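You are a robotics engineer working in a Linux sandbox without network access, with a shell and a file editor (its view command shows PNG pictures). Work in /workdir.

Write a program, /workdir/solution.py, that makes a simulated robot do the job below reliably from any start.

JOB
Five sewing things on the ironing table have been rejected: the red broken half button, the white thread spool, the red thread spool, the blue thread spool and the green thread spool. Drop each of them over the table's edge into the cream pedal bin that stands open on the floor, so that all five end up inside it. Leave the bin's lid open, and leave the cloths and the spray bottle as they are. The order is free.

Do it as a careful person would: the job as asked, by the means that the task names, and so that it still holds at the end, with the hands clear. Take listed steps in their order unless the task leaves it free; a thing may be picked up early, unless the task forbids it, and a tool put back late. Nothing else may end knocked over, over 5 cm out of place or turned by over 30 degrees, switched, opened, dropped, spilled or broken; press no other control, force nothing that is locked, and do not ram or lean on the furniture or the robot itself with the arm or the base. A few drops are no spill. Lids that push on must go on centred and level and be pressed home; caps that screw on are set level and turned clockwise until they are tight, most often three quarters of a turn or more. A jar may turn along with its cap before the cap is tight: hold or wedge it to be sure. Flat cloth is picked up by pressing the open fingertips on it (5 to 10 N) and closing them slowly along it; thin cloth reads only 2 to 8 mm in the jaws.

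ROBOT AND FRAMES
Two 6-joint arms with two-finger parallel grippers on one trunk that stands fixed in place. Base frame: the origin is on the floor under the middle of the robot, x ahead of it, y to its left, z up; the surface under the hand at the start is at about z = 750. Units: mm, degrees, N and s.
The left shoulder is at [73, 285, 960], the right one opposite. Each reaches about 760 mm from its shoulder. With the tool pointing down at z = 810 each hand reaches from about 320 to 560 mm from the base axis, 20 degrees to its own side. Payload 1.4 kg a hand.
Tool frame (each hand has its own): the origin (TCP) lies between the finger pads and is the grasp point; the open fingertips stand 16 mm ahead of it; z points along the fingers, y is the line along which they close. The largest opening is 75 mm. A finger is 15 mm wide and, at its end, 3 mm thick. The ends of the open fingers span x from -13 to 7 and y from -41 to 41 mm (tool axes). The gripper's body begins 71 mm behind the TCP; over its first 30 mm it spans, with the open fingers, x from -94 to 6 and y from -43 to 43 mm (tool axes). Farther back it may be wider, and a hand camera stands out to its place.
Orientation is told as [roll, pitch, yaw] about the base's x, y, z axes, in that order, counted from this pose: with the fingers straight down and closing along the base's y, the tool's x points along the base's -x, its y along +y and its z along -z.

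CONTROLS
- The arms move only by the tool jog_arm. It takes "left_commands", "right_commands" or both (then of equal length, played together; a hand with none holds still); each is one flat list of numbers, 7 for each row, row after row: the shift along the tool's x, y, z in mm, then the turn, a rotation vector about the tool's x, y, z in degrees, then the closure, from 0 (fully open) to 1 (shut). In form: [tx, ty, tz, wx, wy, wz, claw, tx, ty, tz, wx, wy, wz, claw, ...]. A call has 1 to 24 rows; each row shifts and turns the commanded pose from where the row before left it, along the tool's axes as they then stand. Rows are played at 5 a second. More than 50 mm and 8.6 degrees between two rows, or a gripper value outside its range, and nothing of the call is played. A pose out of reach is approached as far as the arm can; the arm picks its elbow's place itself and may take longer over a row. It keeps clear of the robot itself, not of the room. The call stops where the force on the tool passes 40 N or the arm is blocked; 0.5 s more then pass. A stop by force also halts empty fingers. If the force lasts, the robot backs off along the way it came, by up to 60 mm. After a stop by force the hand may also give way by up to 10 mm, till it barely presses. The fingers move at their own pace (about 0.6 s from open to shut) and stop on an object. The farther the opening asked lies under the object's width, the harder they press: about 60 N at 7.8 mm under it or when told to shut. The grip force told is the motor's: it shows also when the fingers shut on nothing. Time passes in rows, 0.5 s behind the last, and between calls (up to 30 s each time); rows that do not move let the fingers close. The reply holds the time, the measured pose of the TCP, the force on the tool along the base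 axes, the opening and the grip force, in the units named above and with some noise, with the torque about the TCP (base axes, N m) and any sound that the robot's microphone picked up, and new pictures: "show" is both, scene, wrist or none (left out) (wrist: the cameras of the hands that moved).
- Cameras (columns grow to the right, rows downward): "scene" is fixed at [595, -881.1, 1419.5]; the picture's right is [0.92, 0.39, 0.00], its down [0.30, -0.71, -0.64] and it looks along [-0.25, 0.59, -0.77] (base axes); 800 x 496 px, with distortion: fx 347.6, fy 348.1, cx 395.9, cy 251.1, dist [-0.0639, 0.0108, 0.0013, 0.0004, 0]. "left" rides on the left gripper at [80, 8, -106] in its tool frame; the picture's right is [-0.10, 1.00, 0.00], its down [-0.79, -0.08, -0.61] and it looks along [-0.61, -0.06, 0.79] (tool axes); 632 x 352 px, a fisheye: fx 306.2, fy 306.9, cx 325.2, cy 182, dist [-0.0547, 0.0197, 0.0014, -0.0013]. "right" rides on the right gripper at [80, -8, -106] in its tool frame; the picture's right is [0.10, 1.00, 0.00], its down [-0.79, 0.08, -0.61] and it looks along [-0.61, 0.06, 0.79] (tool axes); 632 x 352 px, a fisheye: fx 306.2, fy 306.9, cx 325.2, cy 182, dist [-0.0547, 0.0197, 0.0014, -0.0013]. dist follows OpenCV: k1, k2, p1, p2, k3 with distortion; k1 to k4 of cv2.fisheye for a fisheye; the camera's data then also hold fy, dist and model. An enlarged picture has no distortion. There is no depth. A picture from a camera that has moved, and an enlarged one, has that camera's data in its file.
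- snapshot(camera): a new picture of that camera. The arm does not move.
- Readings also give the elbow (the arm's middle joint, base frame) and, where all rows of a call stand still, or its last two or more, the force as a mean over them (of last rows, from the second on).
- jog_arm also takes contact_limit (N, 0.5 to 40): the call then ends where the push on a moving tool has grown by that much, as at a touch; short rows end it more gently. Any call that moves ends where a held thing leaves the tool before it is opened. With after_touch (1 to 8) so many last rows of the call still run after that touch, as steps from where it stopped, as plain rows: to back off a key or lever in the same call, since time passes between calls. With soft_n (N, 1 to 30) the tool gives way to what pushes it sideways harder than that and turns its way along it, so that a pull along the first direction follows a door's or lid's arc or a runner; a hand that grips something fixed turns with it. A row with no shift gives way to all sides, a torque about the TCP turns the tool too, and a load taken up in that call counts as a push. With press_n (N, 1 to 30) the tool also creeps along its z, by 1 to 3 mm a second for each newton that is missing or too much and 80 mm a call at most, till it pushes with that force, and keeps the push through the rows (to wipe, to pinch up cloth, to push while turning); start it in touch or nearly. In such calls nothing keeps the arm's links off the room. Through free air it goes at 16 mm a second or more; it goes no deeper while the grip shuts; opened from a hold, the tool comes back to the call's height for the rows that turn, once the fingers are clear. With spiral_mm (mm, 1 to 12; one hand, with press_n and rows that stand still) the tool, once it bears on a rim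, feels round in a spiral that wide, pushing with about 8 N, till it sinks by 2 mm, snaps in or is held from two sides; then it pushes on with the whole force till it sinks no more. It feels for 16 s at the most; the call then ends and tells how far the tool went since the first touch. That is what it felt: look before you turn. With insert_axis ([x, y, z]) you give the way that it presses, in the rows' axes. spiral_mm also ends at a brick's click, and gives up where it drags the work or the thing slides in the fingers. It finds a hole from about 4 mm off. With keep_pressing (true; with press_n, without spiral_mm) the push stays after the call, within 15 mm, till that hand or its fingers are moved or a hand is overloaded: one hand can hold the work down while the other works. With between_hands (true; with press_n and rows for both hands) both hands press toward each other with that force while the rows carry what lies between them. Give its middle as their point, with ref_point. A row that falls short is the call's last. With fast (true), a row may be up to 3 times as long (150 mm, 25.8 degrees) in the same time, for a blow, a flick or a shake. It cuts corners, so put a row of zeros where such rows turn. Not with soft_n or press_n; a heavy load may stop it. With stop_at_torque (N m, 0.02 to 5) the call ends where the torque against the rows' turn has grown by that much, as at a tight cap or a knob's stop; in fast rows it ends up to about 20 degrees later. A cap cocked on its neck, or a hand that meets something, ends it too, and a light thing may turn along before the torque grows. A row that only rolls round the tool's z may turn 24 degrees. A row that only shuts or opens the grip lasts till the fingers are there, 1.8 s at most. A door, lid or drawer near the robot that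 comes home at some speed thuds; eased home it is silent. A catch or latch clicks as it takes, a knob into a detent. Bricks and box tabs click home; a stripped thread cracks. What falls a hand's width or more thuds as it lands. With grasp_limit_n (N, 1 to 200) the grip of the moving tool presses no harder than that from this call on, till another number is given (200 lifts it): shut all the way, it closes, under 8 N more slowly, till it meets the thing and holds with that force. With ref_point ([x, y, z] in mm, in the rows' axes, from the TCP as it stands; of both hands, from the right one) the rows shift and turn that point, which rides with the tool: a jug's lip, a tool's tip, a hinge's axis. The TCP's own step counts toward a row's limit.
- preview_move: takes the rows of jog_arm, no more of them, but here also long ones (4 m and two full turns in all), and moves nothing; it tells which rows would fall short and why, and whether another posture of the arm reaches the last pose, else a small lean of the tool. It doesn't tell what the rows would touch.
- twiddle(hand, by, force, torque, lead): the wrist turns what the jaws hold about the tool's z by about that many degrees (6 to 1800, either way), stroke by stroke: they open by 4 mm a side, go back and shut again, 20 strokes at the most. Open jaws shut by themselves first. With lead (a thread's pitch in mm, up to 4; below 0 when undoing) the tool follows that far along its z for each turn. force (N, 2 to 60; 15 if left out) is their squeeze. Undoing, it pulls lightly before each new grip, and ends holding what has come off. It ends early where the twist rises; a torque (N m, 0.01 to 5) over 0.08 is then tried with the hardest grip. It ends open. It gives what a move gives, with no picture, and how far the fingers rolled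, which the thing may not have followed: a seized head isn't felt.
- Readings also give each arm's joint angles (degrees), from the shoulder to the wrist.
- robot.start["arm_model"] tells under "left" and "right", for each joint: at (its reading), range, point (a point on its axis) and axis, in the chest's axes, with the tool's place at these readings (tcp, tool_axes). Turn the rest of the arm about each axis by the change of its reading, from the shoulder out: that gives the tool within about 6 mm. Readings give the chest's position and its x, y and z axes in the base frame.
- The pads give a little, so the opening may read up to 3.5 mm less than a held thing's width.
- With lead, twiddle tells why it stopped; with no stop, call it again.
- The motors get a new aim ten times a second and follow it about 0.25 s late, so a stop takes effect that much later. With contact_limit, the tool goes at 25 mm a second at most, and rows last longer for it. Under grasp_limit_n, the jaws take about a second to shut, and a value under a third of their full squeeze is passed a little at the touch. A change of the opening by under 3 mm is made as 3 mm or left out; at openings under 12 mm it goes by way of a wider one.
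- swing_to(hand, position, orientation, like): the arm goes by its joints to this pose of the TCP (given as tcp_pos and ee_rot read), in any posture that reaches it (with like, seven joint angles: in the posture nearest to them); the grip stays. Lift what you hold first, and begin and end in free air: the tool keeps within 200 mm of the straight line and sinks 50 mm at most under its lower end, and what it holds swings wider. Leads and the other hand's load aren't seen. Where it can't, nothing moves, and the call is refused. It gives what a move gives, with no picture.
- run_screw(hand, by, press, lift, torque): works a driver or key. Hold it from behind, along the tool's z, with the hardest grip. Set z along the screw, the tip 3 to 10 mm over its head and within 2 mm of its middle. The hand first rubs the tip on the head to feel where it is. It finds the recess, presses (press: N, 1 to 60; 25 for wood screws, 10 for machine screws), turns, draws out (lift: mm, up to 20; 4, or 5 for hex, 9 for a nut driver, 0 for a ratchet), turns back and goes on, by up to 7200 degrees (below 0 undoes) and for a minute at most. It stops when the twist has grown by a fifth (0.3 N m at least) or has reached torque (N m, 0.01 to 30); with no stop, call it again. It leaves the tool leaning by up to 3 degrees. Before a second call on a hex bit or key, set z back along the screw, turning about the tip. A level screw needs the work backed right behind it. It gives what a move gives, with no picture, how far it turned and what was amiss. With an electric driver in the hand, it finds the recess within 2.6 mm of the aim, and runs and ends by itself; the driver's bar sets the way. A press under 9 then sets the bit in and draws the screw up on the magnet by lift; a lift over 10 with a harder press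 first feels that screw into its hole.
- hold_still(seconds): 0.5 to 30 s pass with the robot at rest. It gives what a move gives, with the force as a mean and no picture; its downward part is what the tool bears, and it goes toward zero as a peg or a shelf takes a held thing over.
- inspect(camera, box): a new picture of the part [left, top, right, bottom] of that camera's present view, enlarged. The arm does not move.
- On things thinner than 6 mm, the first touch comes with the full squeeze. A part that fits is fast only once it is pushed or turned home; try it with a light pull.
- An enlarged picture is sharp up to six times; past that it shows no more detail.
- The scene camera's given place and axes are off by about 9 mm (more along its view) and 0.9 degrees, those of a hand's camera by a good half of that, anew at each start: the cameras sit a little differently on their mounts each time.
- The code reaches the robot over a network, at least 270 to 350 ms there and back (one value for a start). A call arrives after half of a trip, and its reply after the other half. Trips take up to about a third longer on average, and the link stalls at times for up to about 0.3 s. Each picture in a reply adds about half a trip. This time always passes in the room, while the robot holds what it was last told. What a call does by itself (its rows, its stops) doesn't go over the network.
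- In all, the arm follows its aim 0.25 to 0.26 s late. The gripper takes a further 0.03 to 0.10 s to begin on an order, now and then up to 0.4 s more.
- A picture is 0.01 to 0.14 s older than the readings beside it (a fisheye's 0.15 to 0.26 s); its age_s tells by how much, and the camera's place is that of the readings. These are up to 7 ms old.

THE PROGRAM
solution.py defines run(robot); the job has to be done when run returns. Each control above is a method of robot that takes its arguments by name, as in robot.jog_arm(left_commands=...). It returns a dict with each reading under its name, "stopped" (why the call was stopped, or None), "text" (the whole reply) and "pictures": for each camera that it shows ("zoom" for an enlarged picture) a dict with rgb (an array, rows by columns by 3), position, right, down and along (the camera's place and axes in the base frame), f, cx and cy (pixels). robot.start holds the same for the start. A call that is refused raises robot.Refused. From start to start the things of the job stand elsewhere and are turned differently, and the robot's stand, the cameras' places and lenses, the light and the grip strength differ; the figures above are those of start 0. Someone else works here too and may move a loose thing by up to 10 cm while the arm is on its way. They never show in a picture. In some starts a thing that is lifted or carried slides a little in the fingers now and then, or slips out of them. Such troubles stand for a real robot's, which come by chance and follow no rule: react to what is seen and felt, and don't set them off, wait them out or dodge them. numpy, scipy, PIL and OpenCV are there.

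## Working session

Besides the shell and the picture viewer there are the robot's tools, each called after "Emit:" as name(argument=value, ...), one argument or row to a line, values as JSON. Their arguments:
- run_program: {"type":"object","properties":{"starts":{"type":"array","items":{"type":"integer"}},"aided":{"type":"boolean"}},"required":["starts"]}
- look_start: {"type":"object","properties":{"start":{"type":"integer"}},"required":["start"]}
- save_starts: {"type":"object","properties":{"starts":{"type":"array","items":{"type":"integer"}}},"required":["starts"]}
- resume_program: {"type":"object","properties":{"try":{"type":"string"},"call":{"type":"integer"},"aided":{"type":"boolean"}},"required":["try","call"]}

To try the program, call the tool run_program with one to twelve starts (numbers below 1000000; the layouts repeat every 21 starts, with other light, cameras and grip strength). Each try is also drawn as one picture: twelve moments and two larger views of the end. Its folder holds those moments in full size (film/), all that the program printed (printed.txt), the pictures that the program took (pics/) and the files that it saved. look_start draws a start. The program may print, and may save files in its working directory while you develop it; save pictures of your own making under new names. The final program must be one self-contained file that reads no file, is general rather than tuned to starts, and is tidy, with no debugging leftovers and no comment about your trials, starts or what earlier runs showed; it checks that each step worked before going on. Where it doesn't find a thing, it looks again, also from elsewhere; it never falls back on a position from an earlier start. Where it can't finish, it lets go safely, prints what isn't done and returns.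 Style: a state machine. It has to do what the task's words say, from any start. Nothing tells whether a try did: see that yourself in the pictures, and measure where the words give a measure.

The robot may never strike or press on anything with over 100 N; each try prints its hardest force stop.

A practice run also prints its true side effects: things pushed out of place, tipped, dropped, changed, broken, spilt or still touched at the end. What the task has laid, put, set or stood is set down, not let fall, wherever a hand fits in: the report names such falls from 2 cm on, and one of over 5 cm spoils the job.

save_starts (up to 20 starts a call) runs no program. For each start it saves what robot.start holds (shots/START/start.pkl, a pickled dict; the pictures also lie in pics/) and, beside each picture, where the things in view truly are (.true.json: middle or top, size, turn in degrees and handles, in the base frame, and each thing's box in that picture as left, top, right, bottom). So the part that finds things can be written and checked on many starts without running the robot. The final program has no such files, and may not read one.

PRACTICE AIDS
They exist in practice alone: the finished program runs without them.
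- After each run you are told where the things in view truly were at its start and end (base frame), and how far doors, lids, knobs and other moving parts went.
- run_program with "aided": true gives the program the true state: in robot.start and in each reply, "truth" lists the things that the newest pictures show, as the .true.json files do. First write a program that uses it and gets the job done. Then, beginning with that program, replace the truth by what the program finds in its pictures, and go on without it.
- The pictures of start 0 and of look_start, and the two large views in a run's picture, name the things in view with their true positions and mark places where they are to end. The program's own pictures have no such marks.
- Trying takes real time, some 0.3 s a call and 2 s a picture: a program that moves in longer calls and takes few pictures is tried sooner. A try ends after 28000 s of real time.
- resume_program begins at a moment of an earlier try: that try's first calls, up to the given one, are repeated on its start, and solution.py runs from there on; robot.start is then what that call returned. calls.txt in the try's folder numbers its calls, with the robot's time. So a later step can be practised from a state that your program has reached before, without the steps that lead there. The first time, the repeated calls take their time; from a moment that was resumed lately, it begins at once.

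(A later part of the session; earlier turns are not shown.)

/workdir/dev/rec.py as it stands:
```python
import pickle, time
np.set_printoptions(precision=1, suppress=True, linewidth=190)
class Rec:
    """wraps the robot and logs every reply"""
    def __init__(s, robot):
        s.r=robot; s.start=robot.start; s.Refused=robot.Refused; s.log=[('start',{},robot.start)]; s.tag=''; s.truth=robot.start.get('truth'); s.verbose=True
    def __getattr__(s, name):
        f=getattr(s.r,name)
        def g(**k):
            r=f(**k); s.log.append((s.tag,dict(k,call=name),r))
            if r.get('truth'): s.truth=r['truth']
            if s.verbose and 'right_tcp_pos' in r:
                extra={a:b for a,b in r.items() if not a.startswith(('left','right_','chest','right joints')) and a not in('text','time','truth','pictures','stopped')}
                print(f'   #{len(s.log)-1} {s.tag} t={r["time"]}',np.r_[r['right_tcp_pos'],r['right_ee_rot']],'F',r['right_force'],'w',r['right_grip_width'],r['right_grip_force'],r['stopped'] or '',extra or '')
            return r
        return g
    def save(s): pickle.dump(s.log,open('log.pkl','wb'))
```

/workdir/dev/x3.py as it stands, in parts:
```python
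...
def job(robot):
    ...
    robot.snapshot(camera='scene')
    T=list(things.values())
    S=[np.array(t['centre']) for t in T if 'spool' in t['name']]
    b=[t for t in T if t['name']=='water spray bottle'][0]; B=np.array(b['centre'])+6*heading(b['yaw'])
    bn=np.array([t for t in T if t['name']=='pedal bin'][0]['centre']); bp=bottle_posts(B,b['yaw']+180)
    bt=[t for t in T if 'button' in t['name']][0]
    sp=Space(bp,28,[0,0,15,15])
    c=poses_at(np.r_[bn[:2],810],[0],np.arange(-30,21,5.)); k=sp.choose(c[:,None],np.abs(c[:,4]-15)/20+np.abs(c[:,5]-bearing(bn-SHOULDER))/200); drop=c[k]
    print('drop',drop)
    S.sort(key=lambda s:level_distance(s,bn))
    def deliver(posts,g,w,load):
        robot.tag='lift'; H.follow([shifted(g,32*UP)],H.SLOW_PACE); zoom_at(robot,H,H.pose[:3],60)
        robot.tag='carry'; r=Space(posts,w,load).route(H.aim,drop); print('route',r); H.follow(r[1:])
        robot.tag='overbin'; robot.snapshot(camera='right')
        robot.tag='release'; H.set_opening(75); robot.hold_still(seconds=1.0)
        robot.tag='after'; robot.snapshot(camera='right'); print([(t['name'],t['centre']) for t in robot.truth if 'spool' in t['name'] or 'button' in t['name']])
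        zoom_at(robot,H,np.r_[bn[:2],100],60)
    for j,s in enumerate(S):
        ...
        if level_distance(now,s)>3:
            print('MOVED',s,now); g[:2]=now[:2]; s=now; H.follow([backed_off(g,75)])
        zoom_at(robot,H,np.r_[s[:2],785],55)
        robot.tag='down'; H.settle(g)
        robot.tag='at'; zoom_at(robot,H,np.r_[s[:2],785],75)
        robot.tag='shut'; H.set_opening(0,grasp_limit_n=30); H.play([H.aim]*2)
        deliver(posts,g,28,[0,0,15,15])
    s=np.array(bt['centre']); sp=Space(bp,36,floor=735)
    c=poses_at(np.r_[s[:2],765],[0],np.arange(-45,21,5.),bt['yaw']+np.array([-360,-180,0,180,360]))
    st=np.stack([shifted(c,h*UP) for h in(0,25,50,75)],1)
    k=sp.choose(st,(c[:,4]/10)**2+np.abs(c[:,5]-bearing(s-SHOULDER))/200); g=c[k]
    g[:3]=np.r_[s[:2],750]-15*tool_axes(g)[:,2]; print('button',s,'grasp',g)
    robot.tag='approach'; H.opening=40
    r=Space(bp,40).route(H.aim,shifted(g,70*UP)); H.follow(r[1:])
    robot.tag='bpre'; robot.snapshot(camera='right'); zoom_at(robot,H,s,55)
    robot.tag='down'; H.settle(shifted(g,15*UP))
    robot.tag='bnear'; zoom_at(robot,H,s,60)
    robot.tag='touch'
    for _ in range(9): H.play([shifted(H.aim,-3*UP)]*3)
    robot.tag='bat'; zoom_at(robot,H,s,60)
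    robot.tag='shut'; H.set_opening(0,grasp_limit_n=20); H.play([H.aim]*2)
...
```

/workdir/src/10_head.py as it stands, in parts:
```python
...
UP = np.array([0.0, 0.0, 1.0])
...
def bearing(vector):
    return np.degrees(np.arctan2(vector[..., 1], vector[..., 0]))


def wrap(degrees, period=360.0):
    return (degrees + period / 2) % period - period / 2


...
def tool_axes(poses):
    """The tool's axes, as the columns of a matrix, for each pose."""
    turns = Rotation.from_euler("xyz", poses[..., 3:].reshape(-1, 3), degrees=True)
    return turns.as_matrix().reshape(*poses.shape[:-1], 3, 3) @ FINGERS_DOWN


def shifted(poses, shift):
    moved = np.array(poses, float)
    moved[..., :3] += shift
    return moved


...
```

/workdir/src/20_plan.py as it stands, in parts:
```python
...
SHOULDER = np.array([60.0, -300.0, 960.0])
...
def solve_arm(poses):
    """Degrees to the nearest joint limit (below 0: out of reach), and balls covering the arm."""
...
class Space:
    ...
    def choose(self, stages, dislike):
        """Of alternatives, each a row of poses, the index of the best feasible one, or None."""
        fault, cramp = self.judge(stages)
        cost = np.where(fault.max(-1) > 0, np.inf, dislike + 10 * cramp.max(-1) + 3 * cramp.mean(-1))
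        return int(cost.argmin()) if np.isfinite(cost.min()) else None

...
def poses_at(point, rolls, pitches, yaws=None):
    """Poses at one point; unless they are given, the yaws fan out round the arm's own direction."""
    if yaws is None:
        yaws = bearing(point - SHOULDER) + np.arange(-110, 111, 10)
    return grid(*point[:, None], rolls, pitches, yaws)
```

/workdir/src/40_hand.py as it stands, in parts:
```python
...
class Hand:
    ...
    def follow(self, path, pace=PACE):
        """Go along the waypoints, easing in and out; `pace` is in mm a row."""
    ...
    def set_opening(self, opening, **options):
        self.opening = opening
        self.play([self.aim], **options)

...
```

```bash
cd /workdir && cut -c1-200 runs/005_start0/printed.txt | head -150
```

```text
   #1 park t=3.9 [ 302.4 -326.3  980.3    0.3   -0.2    0.6] F [0.6, -0.1, 0.4] w 74.9 0.0  
   #2 park t=5.3 [ 301.2 -326.3 1003.2    0.3    0.     0.6] F [-5.2, 1.4, -4.8] w 74.9 0.1  
   #3 survey t=8.2 [ 207.2 -447.7 1014.1   -0.3    0.2  -54.5] F [-2.8, 2.8, -4.2] w 74.9 0.1  
   #5 survey t=12.1 [ 257.6 -372.7 1014.7    0.1    0.    14.5] F [0.7, -0.8, -0.2] w 74.9 0.0  
   #7 survey t=14.6 [ 260.2 -244.6 1014.3    0.6    0.3   15.1] F [-1.6, -2.4, -2.1] w 74.9 0.0  
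   #9 survey t=17.4 [ 207.1 -154.6 1014.6    0.2   -0.1   49.2] F [-1.4, -2.5, -1.7] w 74.9 0.1  
drop [ 293.  -581.   810.     0.    15.   -50.3]
spool [ 414. -182.  771.] grasp [ 414.  -182.   779.     0.     0.    18.4]
route [[ 208.5 -151.5 1015.     0.     0.    50. ]
 [ 414.  -182.   854.     0.     0.    18.4]]
   #12 approach t=21.4 [ 411.5 -182.1  855.6    0.     0.1   18.9] F [-6.0, -1.8, -0.9] w 56.2 0.0  
   #15 down t=24.7 [ 418.9 -180.3  782.3   -0.1   -0.9   18.2] F [-0.3, 0.8, 2.1] w 56.2 0.0  
   #16 down t=25.7 [ 414.1 -182.1  777.6   -0.1   -0.3   18.2] F [1.6, 1.1, 0.4] w 56.2 0.0  
   #18 shut t=28.4 [ 413.7 -182.5  777.4   -0.1   -0.2   18.2] F [-0.1, 0.5, 1.3] w 25.2 25.8  
   #19 shut t=29.6 [ 413.7 -182.5  777.4   -0.1   -0.2   18.2] F [-0.1, 0.2, 0.9] w 25.2 25.7  
   #20 lift t=31.4 [ 409.7 -183.6  804.    -0.1    1.1   18.2] F [0.4, 0.7, -3.4] w 25.2 25.4  
route [[ 414.  -182.   811.     0.     0.    18.4]
 [ 514.2 -329.7  800.2    1.8   -0.4  -67.2]
 [ 509.6 -444.2  811.5   -1.8    6.8  -97.7]
 [ 443.7 -557.8  801.5   -2.7   16.9 -131.4]
 [ 293.  -581.   810.     0.    15.   -50.3]]
   #22 carry t=38.7 [ 508.9 -443.9  814.    -1.4    6.1  -96.9] F [-10.4, 5.2, -0.4] w 25.2 25.5  
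   #23 carry t=43.3 [ 293.5 -577.9  805.3    0.1   15.8  -50.5] F [4.3, -4.9, -0.7] w 25.2 25.6  
   #25 release t=45.2 [ 292.3 -576.8  806.2    0.    15.9  -50.6] F [-0.1, 0.3, -0.9] w 74.9 0.1  {'heard': 'thud'}
   #26 release t=47.0 [ 292.3 -576.9  806.3    0.    15.9  -50.6] F [0.6, 0.0, -1.3] w 74.9 0.0  
[('thread spool', [257.0, -507.0, 38.0]), ('thread spool', [518.0, 2.0, 771.0]), ('thread spool', [430.0, -14.0, 771.0]), ('thread spool', [291.0, -81.0, 771.0]), ('broken half button', [440.0, -132.0
spool [291. -81. 771.] grasp [291.  -81.  779.    0.    0.   43.5]
route [[ 293.  -581.   810.     0.    15.   -50.3]
 [ 203.8 -458.5  904.    -8.2   18.   -61.4]
 [ 184.9 -379.2  937.5    1.2   19.4  -33.3]
 [ 228.9 -209.8  936.7   -3.4   17.1   27.5]
 [ 291.   -81.   854.     0.     0.    43.5]]
   #29 approach t=53.8 [ 196.1 -339.6  935.9    0.4   18.8  -19. ] F [2.8, -1.1, 1.0] w 55.8 0.1  
   #30 approach t=57.4 [289.4 -83.6 853.8  -0.4   0.4  42.8] F [-2.0, -3.5, -0.6] w 55.8 0.1  
   #33 down t=60.7 [294.4 -77.2 782.2   0.3  -1.   43.6] F [-3.1, -2.5, 1.3] w 55.8 0.1  
   #34 down t=61.8 [292.1 -79.6 778.9   0.2  -0.4  43.8] F [1.2, 1.7, 1.5] w 55.8 0.1  
   #35 down t=62.8 [290.4 -81.2 778.    0.1  -0.1  43.8] F [0.5, 0.6, 0.5] w 55.8 0.0  
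   #37 shut t=65.5 [290.6 -81.8 778.    0.2   0.   43.7] F [-0.4, -0.3, 1.1] w 25.6 25.2  
   #38 shut t=66.7 [290.5 -81.7 778.    0.2   0.   43.7] F [0.0, -0.4, 0.9] w 25.6 25.6  
   #39 lift t=68.5 [288.3 -83.7 805.1   0.    1.   43.5] F [0.7, 0.3, -2.5] w 25.6 25.4  
route [[ 291.   -81.   811.     0.     0.    43.5]
 [ 479.7 -284.7  801.4    1.    -3.3   87.5]
 [ 511.5 -398.8  809.1    5.2    5.5   67.7]
 [ 490.2 -507.5  809.9   -0.9    2.3   32.9]
 [ 293.  -581.   810.     0.    15.   -50.3]]
   #41 carry t=75.3 [ 499.3 -465.4  812.1    1.1    3.4   47.3] F [6.1, -1.4, 0.5] w 25.6 26.0  
   #42 carry t=79.5 [ 292.7 -582.   805.     0.    15.1  -49.8] F [4.2, -5.5, -1.7] w 25.6 25.6  
   #44 release t=81.4 [ 291.8 -580.8  805.4    0.    15.4  -50.1] F [3.5, -1.8, -0.4] w 74.9 0.0  {'heard': 'thud'}
   #45 release t=83.2 [ 291.7 -580.8  805.5    0.    15.4  -50.1] F [2.9, -3.2, -1.1] w 74.9 0.0  
[('thread spool', [246.0, -503.0, 38.0]), ('thread spool', [518.0, 2.0, 771.0]), ('thread spool', [430.0, -14.0, 771.0]), ('thread spool', [265.0, -556.0, 38.0]), ('broken half button', [440.0, -132.0
spool [430. -14. 771.] grasp [430.  -14.  779.    0.   -5.   27.7]
route [[ 293.  -581.   810.     0.    15.   -50.3]
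 [ 253.6 -443.3  983.9    6.1    3.3  -69. ]
 [ 288.9 -302.1  992.5    8.7    1.1  -10.2]
 [ 349.6 -189.5  940.7    5.5   -1.5    0. ]
 [ 424.2  -17.   853.7    0.    -5.    27.7]]
   #48 approach t=90.2 [ 280.2 -347.9  988.7    7.5    1.6  -28.8] F [1.9, -1.6, 0.7] w 55.8 0.0  
   #49 approach t=94.0 [426.1 -18.2 856.    0.5  -5.4  27.1] F [-8.9, -7.5, -1.0] w 55.8 0.0  
   #52 down t=97.4 [432.  -12.8 783.2   0.   -5.3  27.7] F [-2.6, -2.7, 0.8] w 55.8 0.0  
   #53 down t=98.4 [430.3 -13.5 778.7   0.   -5.2  27.7] F [4.1, 3.4, 0.7] w 55.8 0.1  
   #55 shut t=101.1 [428.6 -14.5 777.7  -0.3  -4.8  27.8] F [-4.8, -4.5, 0.8] w 24.8 28.9  
   #56 shut t=102.3 [428.7 -14.5 777.7  -0.3  -4.8  27.8] F [-3.8, -2.4, 0.5] w 24.8 29.2  
   #57 lift t=104.1 [427.3 -17.5 798.8  -0.4  -3.6  27.7] F [0.8, -0.2, -2.0] w 24.8 28.4  
route [[ 430.   -14.   811.     0.    -5.    27.7]
 [ 458.6  -84.6  807.8    6.3  -10.9   42.9]
 [ 548.6 -348.8  809.7   -2.3   -1.7   55.7]
 [ 494.5 -513.5  808.6    0.9    1.    50.5]
 [ 293.  -581.   810.     0.    15.   -50.3]]
   #59 carry t=110.8 [ 497.5 -503.6  811.9    0.1    0.4   50.4] F [-7.4, 2.9, 0.1] w 24.8 28.7  
   #60 carry t=115.0 [ 292.4 -579.8  803.7   -0.4   15.4  -50.1] F [0.7, 0.6, -0.9] w 24.8 28.9  
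   #62 release t=116.9 [ 291.1 -579.   804.3   -0.3   15.5  -50.1] F [1.9, -1.8, -0.8] w 74.9 0.1  {'heard': 'thud'}
   #63 release t=118.7 [ 291.1 -579.1  804.3   -0.3   15.5  -50.1] F [2.1, -1.7, -1.6] w 74.9 0.0  
[('thread spool', [246.0, -503.0, 38.0]), ('thread spool', [518.0, 2.0, 771.0]), ('thread spool', [346.0, -532.0, 38.0]), ('thread spool', [211.0, -563.0, 38.0]), ('broken half button', [440.0, -132.0
spool [518.   2. 771.] grasp [518.    2.  779.    0.  -20.   33.4]
route [[ 293.  -581.   810.     0.    15.   -50.3]
 [ 478.9 -501.1  946.7   11.2  -11.3  -36.2]
 [ 524.  -393.7  941.9   15.    -8.1  -34.9]
 [ 461.3 -114.2  893.8   18.4  -21.2    3.6]
 [ 496.6  -12.1  849.5    0.   -20.    33.4]]
   #66 approach t=125.3 [ 511.1 -344.6  927.1   15.4  -10.1  -28.1] F [10.2, -2.9, 2.3] w 55.8 0.1  
   #67 approach t=128.9 [497.4 -14.  852.5   0.3 -20.5  32.4] F [-7.7, -5.0, -0.6] w 55.8 0.0  
   #70 down t=132.3 [518.6   1.5 778.6  -0.2 -19.8  33.8] F [-6.8, -5.1, 1.4] w 55.8 0.2  
   #72 shut t=135.0 [519.1   2.2 776.6  -0.2 -19.8  33.9] F [5.8, 3.0, 1.9] w 24.8 30.2  
   #73 shut t=136.2 [519.1   2.2 776.5  -0.2 -19.8  33.9] F [5.5, 3.6, 2.4] w 24.8 29.7  
   #74 lift t=138.1 [516.7  -0.2 798.9  -0.1 -19.   33.4] F [7.7, 5.2, -2.3] w 24.8 30.1  
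route [[ 518.     2.   811.     0.   -20.    33.4]
 [ 525.  -209.8  803.2   -8.5  -31.2   73.3]
 [ 571.3 -343.2  809.7  -31.4    6.4   91.4]
 [ 543.4 -492.1  807.   -18.4   -3.2   39.3]
 [ 293.  -581.   810.     0.    15.   -50.3]]
   #76 carry t=145.1 [ 557.8 -419.4  810.5  -24.8    1.2   64.3] F [-6.2, 0.5, 0.7] w 24.8 30.2  
   #77 carry t=149.7 [ 293.1 -582.3  807.4   -0.1   14.8  -49.9] F [0.5, -0.9, -0.2] w 24.8 30.1  
   #79 release t=151.5 [ 292.4 -581.6  807.    -0.1   15.   -49.9] F [1.3, -1.8, 0.0] w 74.9 0.1  {'heard': 'thud'}
   #80 release t=153.4 [ 292.4 -581.6  807.    -0.1   15.   -49.9] F [1.7, -2.0, 0.6] w 74.9 0.0  
[('thread spool', [246.0, -503.0, 38.0]), ('thread spool', [319.0, -603.0, 38.0]), ('thread spool', [346.0, -532.0, 38.0]), ('thread spool', [211.0, -563.0, 38.0]), ('broken half button', [440.0, -132
button [ 440. -132.  752.] grasp [ 440. -132.  765.    0.    0.  -34.]
   #83 approach t=160.1 [ 487.  -494.   793.     0.1   11.2 -100.8] F [-2.9, 1.8, -1.9] w 39.6 0.0  
   #84 approach t=164.2 [ 439.4 -132.8  828.4   -0.4    0.5  -34. ] F [8.6, 2.7, -2.2] w 39.6 0.0  
   #87 down t=167.1 [ 443.4 -131.5  790.2    1.1   -1.1  -33.9] F [0.1, -0.3, 2.7] w 39.6 0.0  
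   #88 down t=168.1 [ 440.  -132.2  782.5    0.4   -0.5  -34.2] F [1.0, 0.4, 3.0] w 39.6 0.1  
   #89 down t=169.1 [ 437.7 -132.6  778.    -0.2   -0.1  -34.2] F [-6.9, -3.7, 1.5] w 39.6 0.1  
   #90 down t=170.2 [ 440.4 -132.7  779.5   -0.1    0.2  -34.3] F [-8.6, -3.3, 1.5] w 39.6 0.1  
   #92 touch t=172.2 [ 440.9 -131.9  779.1    0.     0.2  -34.2] F [-1.9, -2.1, 1.4] w 39.6 0.0  
   #93 touch t=173.6 [ 441.  -131.8  775.6   -0.1    0.2  -34.3] F [-2.0, -1.3, 1.6] w 39.6 0.0  
   #94 touch t=175.0 [ 441.5 -131.7  772.7   -0.1    0.2  -34.3] F [-2.0, -0.5, 0.2] w 39.6 0.1  
   #95 touch t=176.4 [ 441.6 -131.6  769.2   -0.1    0.2  -34.2] F [-1.7, -1.0, 1.7] w 39.6 0.0  
   #96 touch t=177.8 [ 443.  -130.5  767.4    0.3   -0.1  -34.2] F [0.3, 0.2, 1.1] w 39.6 0.1  
   #97 touch t=179.2 [ 442.7 -130.9  764.9    0.3   -0.1  -34.2] F [-1.2, -0.2, 2.1] w 39.6 0.4  
   #98 touch t=180.6 [ 442.9 -130.9  764.7    0.3   -0.1  -34.2] F [-1.1, -0.8, 3.7] w 39.6 0.0  
   #99 touch t=182.0 [ 443.  -131.1  764.5    0.3   -0.1  -34.2] F [-2.8, -0.6, 4.8] w 39.6 0.2  
   #100 touch t=183.5 [ 442.9 -130.7  764.4    0.3   -0.1  -34.2] F [-1.7, -0.2, 5.8] w 39.6 0.0  
   #102 shut t=187.0 [ 440.3 -133.7  764.    -0.5    0.1  -34.1] F [-1.9, -1.4, 6.4] w 13.7 17.0  
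   #103 shut t=188.2 [ 440.3 -133.7  764.    -0.5    0.2  -34.1] F [-1.0, -1.8, 6.1] w 13.7 16.3  
   #105 lift t=190.7 [ 435.9 -135.2  787.2   -1.2    0.7  -34. ] F [0.1, 0.7, -1.2] w 13.7 15.8  
route [[ 440.  -132.   797.     0.     0.   -34. ]
 [ 482.  -291.7  799.2    0.9  -10.2  -63.3]
 [ 520.2 -441.1  806.7    1.5   -1.   -94.4]
 [ 431.2 -556.8  799.4   -5.    16.1 -128.9]
 [ 293.  -581.   810.     0.    15.   -50.3]]
   #107 carry t=197.0 [ 456.9 -519.6  801.3   -2.7   10.3 -117.6] F [-3.2, 3.4, -0.1] w 13.7 16.9  
   #108 carry t=201.1 [ 292.9 -577.6  804.2    0.3   15.7  -50.5] F [6.1, -8.2, -1.9] w 13.7 16.6  
   #110 release t=203.0 [ 292.1 -577.9  804.     0.2   15.8  -50.6] F [2.8, -2.7, -1.2] w 74.9 0.0  {'heard': 'thud'}
   #111 release t=204.8 [ 292.1 -578.   804.1    0.2   15.8  -50.6] F [2.4, -3.0, -0.7] w 74.9 0.0  
[('thread spool', [246.0, -503.0, 38.0]), ('thread spool', [319.0, -603.0, 38.0]), ('thread spool', [346.0, -532.0, 38.0]), ('thread spool', [211.0, -563.0, 38.0]), ('broken half button', [300.0, -575
```

View /workdir/runs/005_start0/film.png

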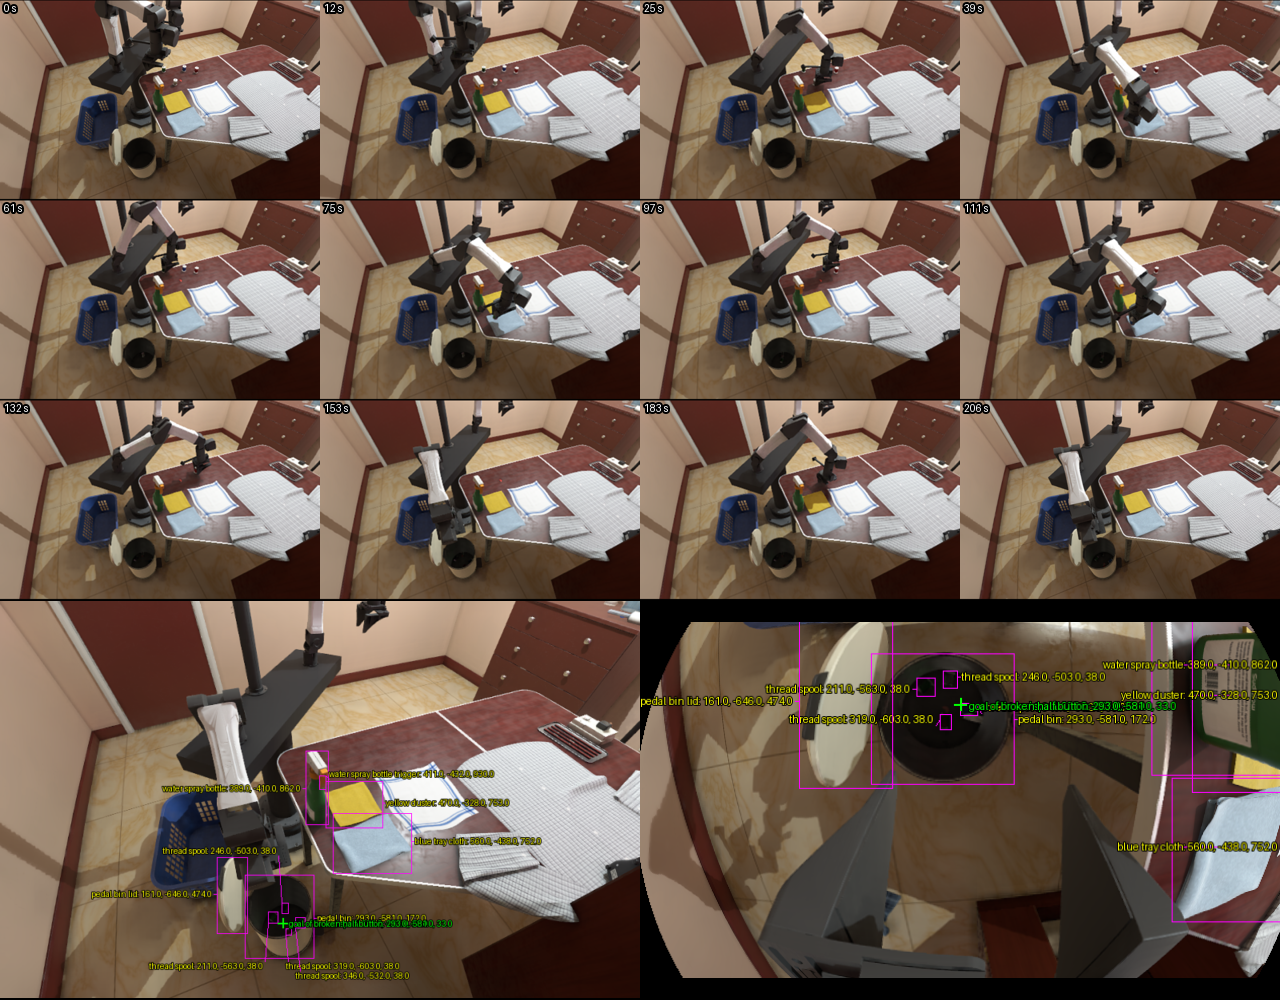

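```bash
cd /workdir && python3 - <<'EOF'
import pickle,numpy as np
s=pickle.load(open('shots/0/start.pkl','rb'))
m=s['arm_model']['right']
print(m if not isinstance(m,dict) else {k:v for k,v in m.items()})
exec(open('src/10_head.py').read()+open('src/20_plan.py').read())
for b in ([293,-581],[277,-669],[230,-646],[281,-623]):
  for z in (450,400,360,330):
    c=poses_at(np.r_[b,z],[0],np.arange(-40,1,5.),[bearing(np.r_[b,0]-SHOULDER)])
    print(b,z,solve_arm(c)[0].round())
EOF
for i in 1 7 12 15; do python3 -c "
import json
for c in ('scene','right'):
  print([(t['name'],t['centre']) for t in json.load(open('/workdir/shots/$i/pics/000_'+c+'.true.json'))['things'] if 'bin' in t['name']])"; done
```

```text
{'at': [-5.38, 3.16, 0.0, 101.27, 75.4, 89.71, -5.97], 'range': [[-148.0, 173.0], [-88.0, 118.0], [0.0, 0.0], [2.0, 175.0], [-88.0, 88.0], [2.0, 178.0], [-118.0, 118.0]], 'point': [[60.0, -300.0, -40.9], [79.9, -301.9, 0.0], [79.9, -301.9, 0.0], [94.4, -303.2, 263.6], [345.5, -326.9, 260.6], [385.1, -330.6, 186.8], [345.8, -326.8, 151.3]], 'axis': [[0.0, 0.0, 1.0], [0.0938, 0.9956, 0.0], [0.0, 0.0, 0.0], [0.0938, 0.9956, 0.0], [0.0938, 0.9956, 0.0], [-0.9956, 0.0938, -0.0029], [0.0034, 0.0047, -1.0]], 'slides': [False, False, False, False, False, False, False], 'tcp': [302.3, -326.6, 20.2], 'tool_axes': [[-0.9999, -0.0103, -0.0035], [-0.0103, 0.9999, 0.0047], [0.0034, 0.0047, -1.0]]}
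[293, -581] 450 [24. 33. 42. 45. 45. 45. 38. 29. 19.]
[293, -581] 400 [27. 36. 45. 41. 36. 29. 22. 13.  4.]
[293, -581] 360 [32. 31. 29. 26. 21. 15.  8. -0. -9.]
[293, -581] 330 [ 19.  19.  17.  14.   9.   4.  -3. -11. -19.]
[277, -669] 450 [35. 35. 35. 35. 28. 21. 12.  3. -7.]
[277, -669] 400 [ 31.  28.  24.  19.  13.   6.  -2. -11. -21.]
[277, -669] 360 [ 15.  13.  10.   5.  -1.  -7. -15. -24. -33.]
[277, -669] 330 [  3.   1.  -2.  -6. -11. -18. -25. -33. -42.]
[230, -646] 450 [29. 31. 31. 31. 31. 31. 30. 21. 11.]
[230, -646] 400 [31. 31. 31. 31. 29. 22. 14.  6. -4.]
[230, -646] 360 [ 27.  26.  23.  19.  14.   8.   1.  -8. -16.]
[230, -646] 330 [ 14.  13.  11.   8.   3.  -3. -10. -18. -26.]
[281, -623] 450 [30. 39. 39. 39. 39. 36. 27. 18.  9.]
[281, -623] 400 [33. 39. 37. 32. 26. 20. 12.  3. -6.]
[281, -623] 360 [ 25.  24.  21.  17.  12.   6.  -2. -10. -19.]
[281, -623] 330 [ 13.  12.   9.   6.   1.  -5. -12. -20. -29.]
[('pedal bin', [230.0, -646.0, 172.0])]
[('pedal bin', [230.0, -646.0, 172.0])]
[('pedal bin', [277.0, -669.0, 172.0])]
[('pedal bin', [277.0, -669.0, 172.0])]
[('pedal bin', [233.0, -643.0, 172.0])]
[('pedal bin', [233.0, -643.0, 172.0])]
[('pedal bin', [283.0, -642.0, 172.0])]
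[('pedal bin', [283.0, -642.0, 172.0])]
```

```bash
cd /workdir && python3 - <<'EOF'
s=open('dev/x3.py').read()
s=s.replace("""    c=poses_at(np.r_[s[:2],765],[0],np.arange(-45,21,5.),bt['yaw']+np.array([-360,-180,0,180,360]))
    st=np.stack([shifted(c,h*UP) for h in(0,25,50,75)],1)
    k=sp.choose(st,(c[:,4]/10)**2+np.abs(c[:,5]-bearing(s-SHOULDER))/200); g=c[k]
    g[:3]=np.r_[s[:2],750]-15*tool_axes(g)[:,2]; print('button',s,'grasp',g)
""","""    c=poses_at(np.r_[s[:2],750],[0],np.arange(-45,21,2.5),bearing(s-SHOULDER)+np.arange(-110,111,5))
    c=shifted(c,-tool_axes(c)@[0,0,15]); c=shifted(c,-tool_axes(c)[:,:,0]*np.clip(-c[:,4:5]/4,-4,4))
    st=np.stack([shifted(c,h*UP) for h in(0,25,50,75)],1)
    k=sp.choose(st,(c[:,4]/15)**2+np.abs(c[:,5]-bearing(s-SHOULDER))/200+(wrap(c[:,5]-bt['yaw'],180)/25)**2); g=c[k]
    print('button',s,bt['yaw'],'grasp',g)
""")
s=s.replace("""        robot.tag='release'; H.set_opening(75); robot.hold_still(seconds=1.0)
""","""        if LOW:
            robot.tag='lower'; H.follow([np.r_[bn[:2],650,0,0,drop[5]],np.r_[bn[:2],400,0,-20,drop[5]]]); robot.snapshot(camera='right')
        robot.tag='release'; H.set_opening(75); robot.hold_still(seconds=1.0)
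        if LOW: H.follow([np.r_[bn[:2],650,0,0,drop[5]],drop])
""")
s=s.replace("    print('drop',drop)\n","    print('drop',drop); LOW=bn[1]<-640\n")
open('dev/x3.py','w').write(s)
EOF
cat src/10_head.py src/20_plan.py src/40_hand.py dev/rec.py dev/x3.py > solution.py
```

```text
(no output)
```

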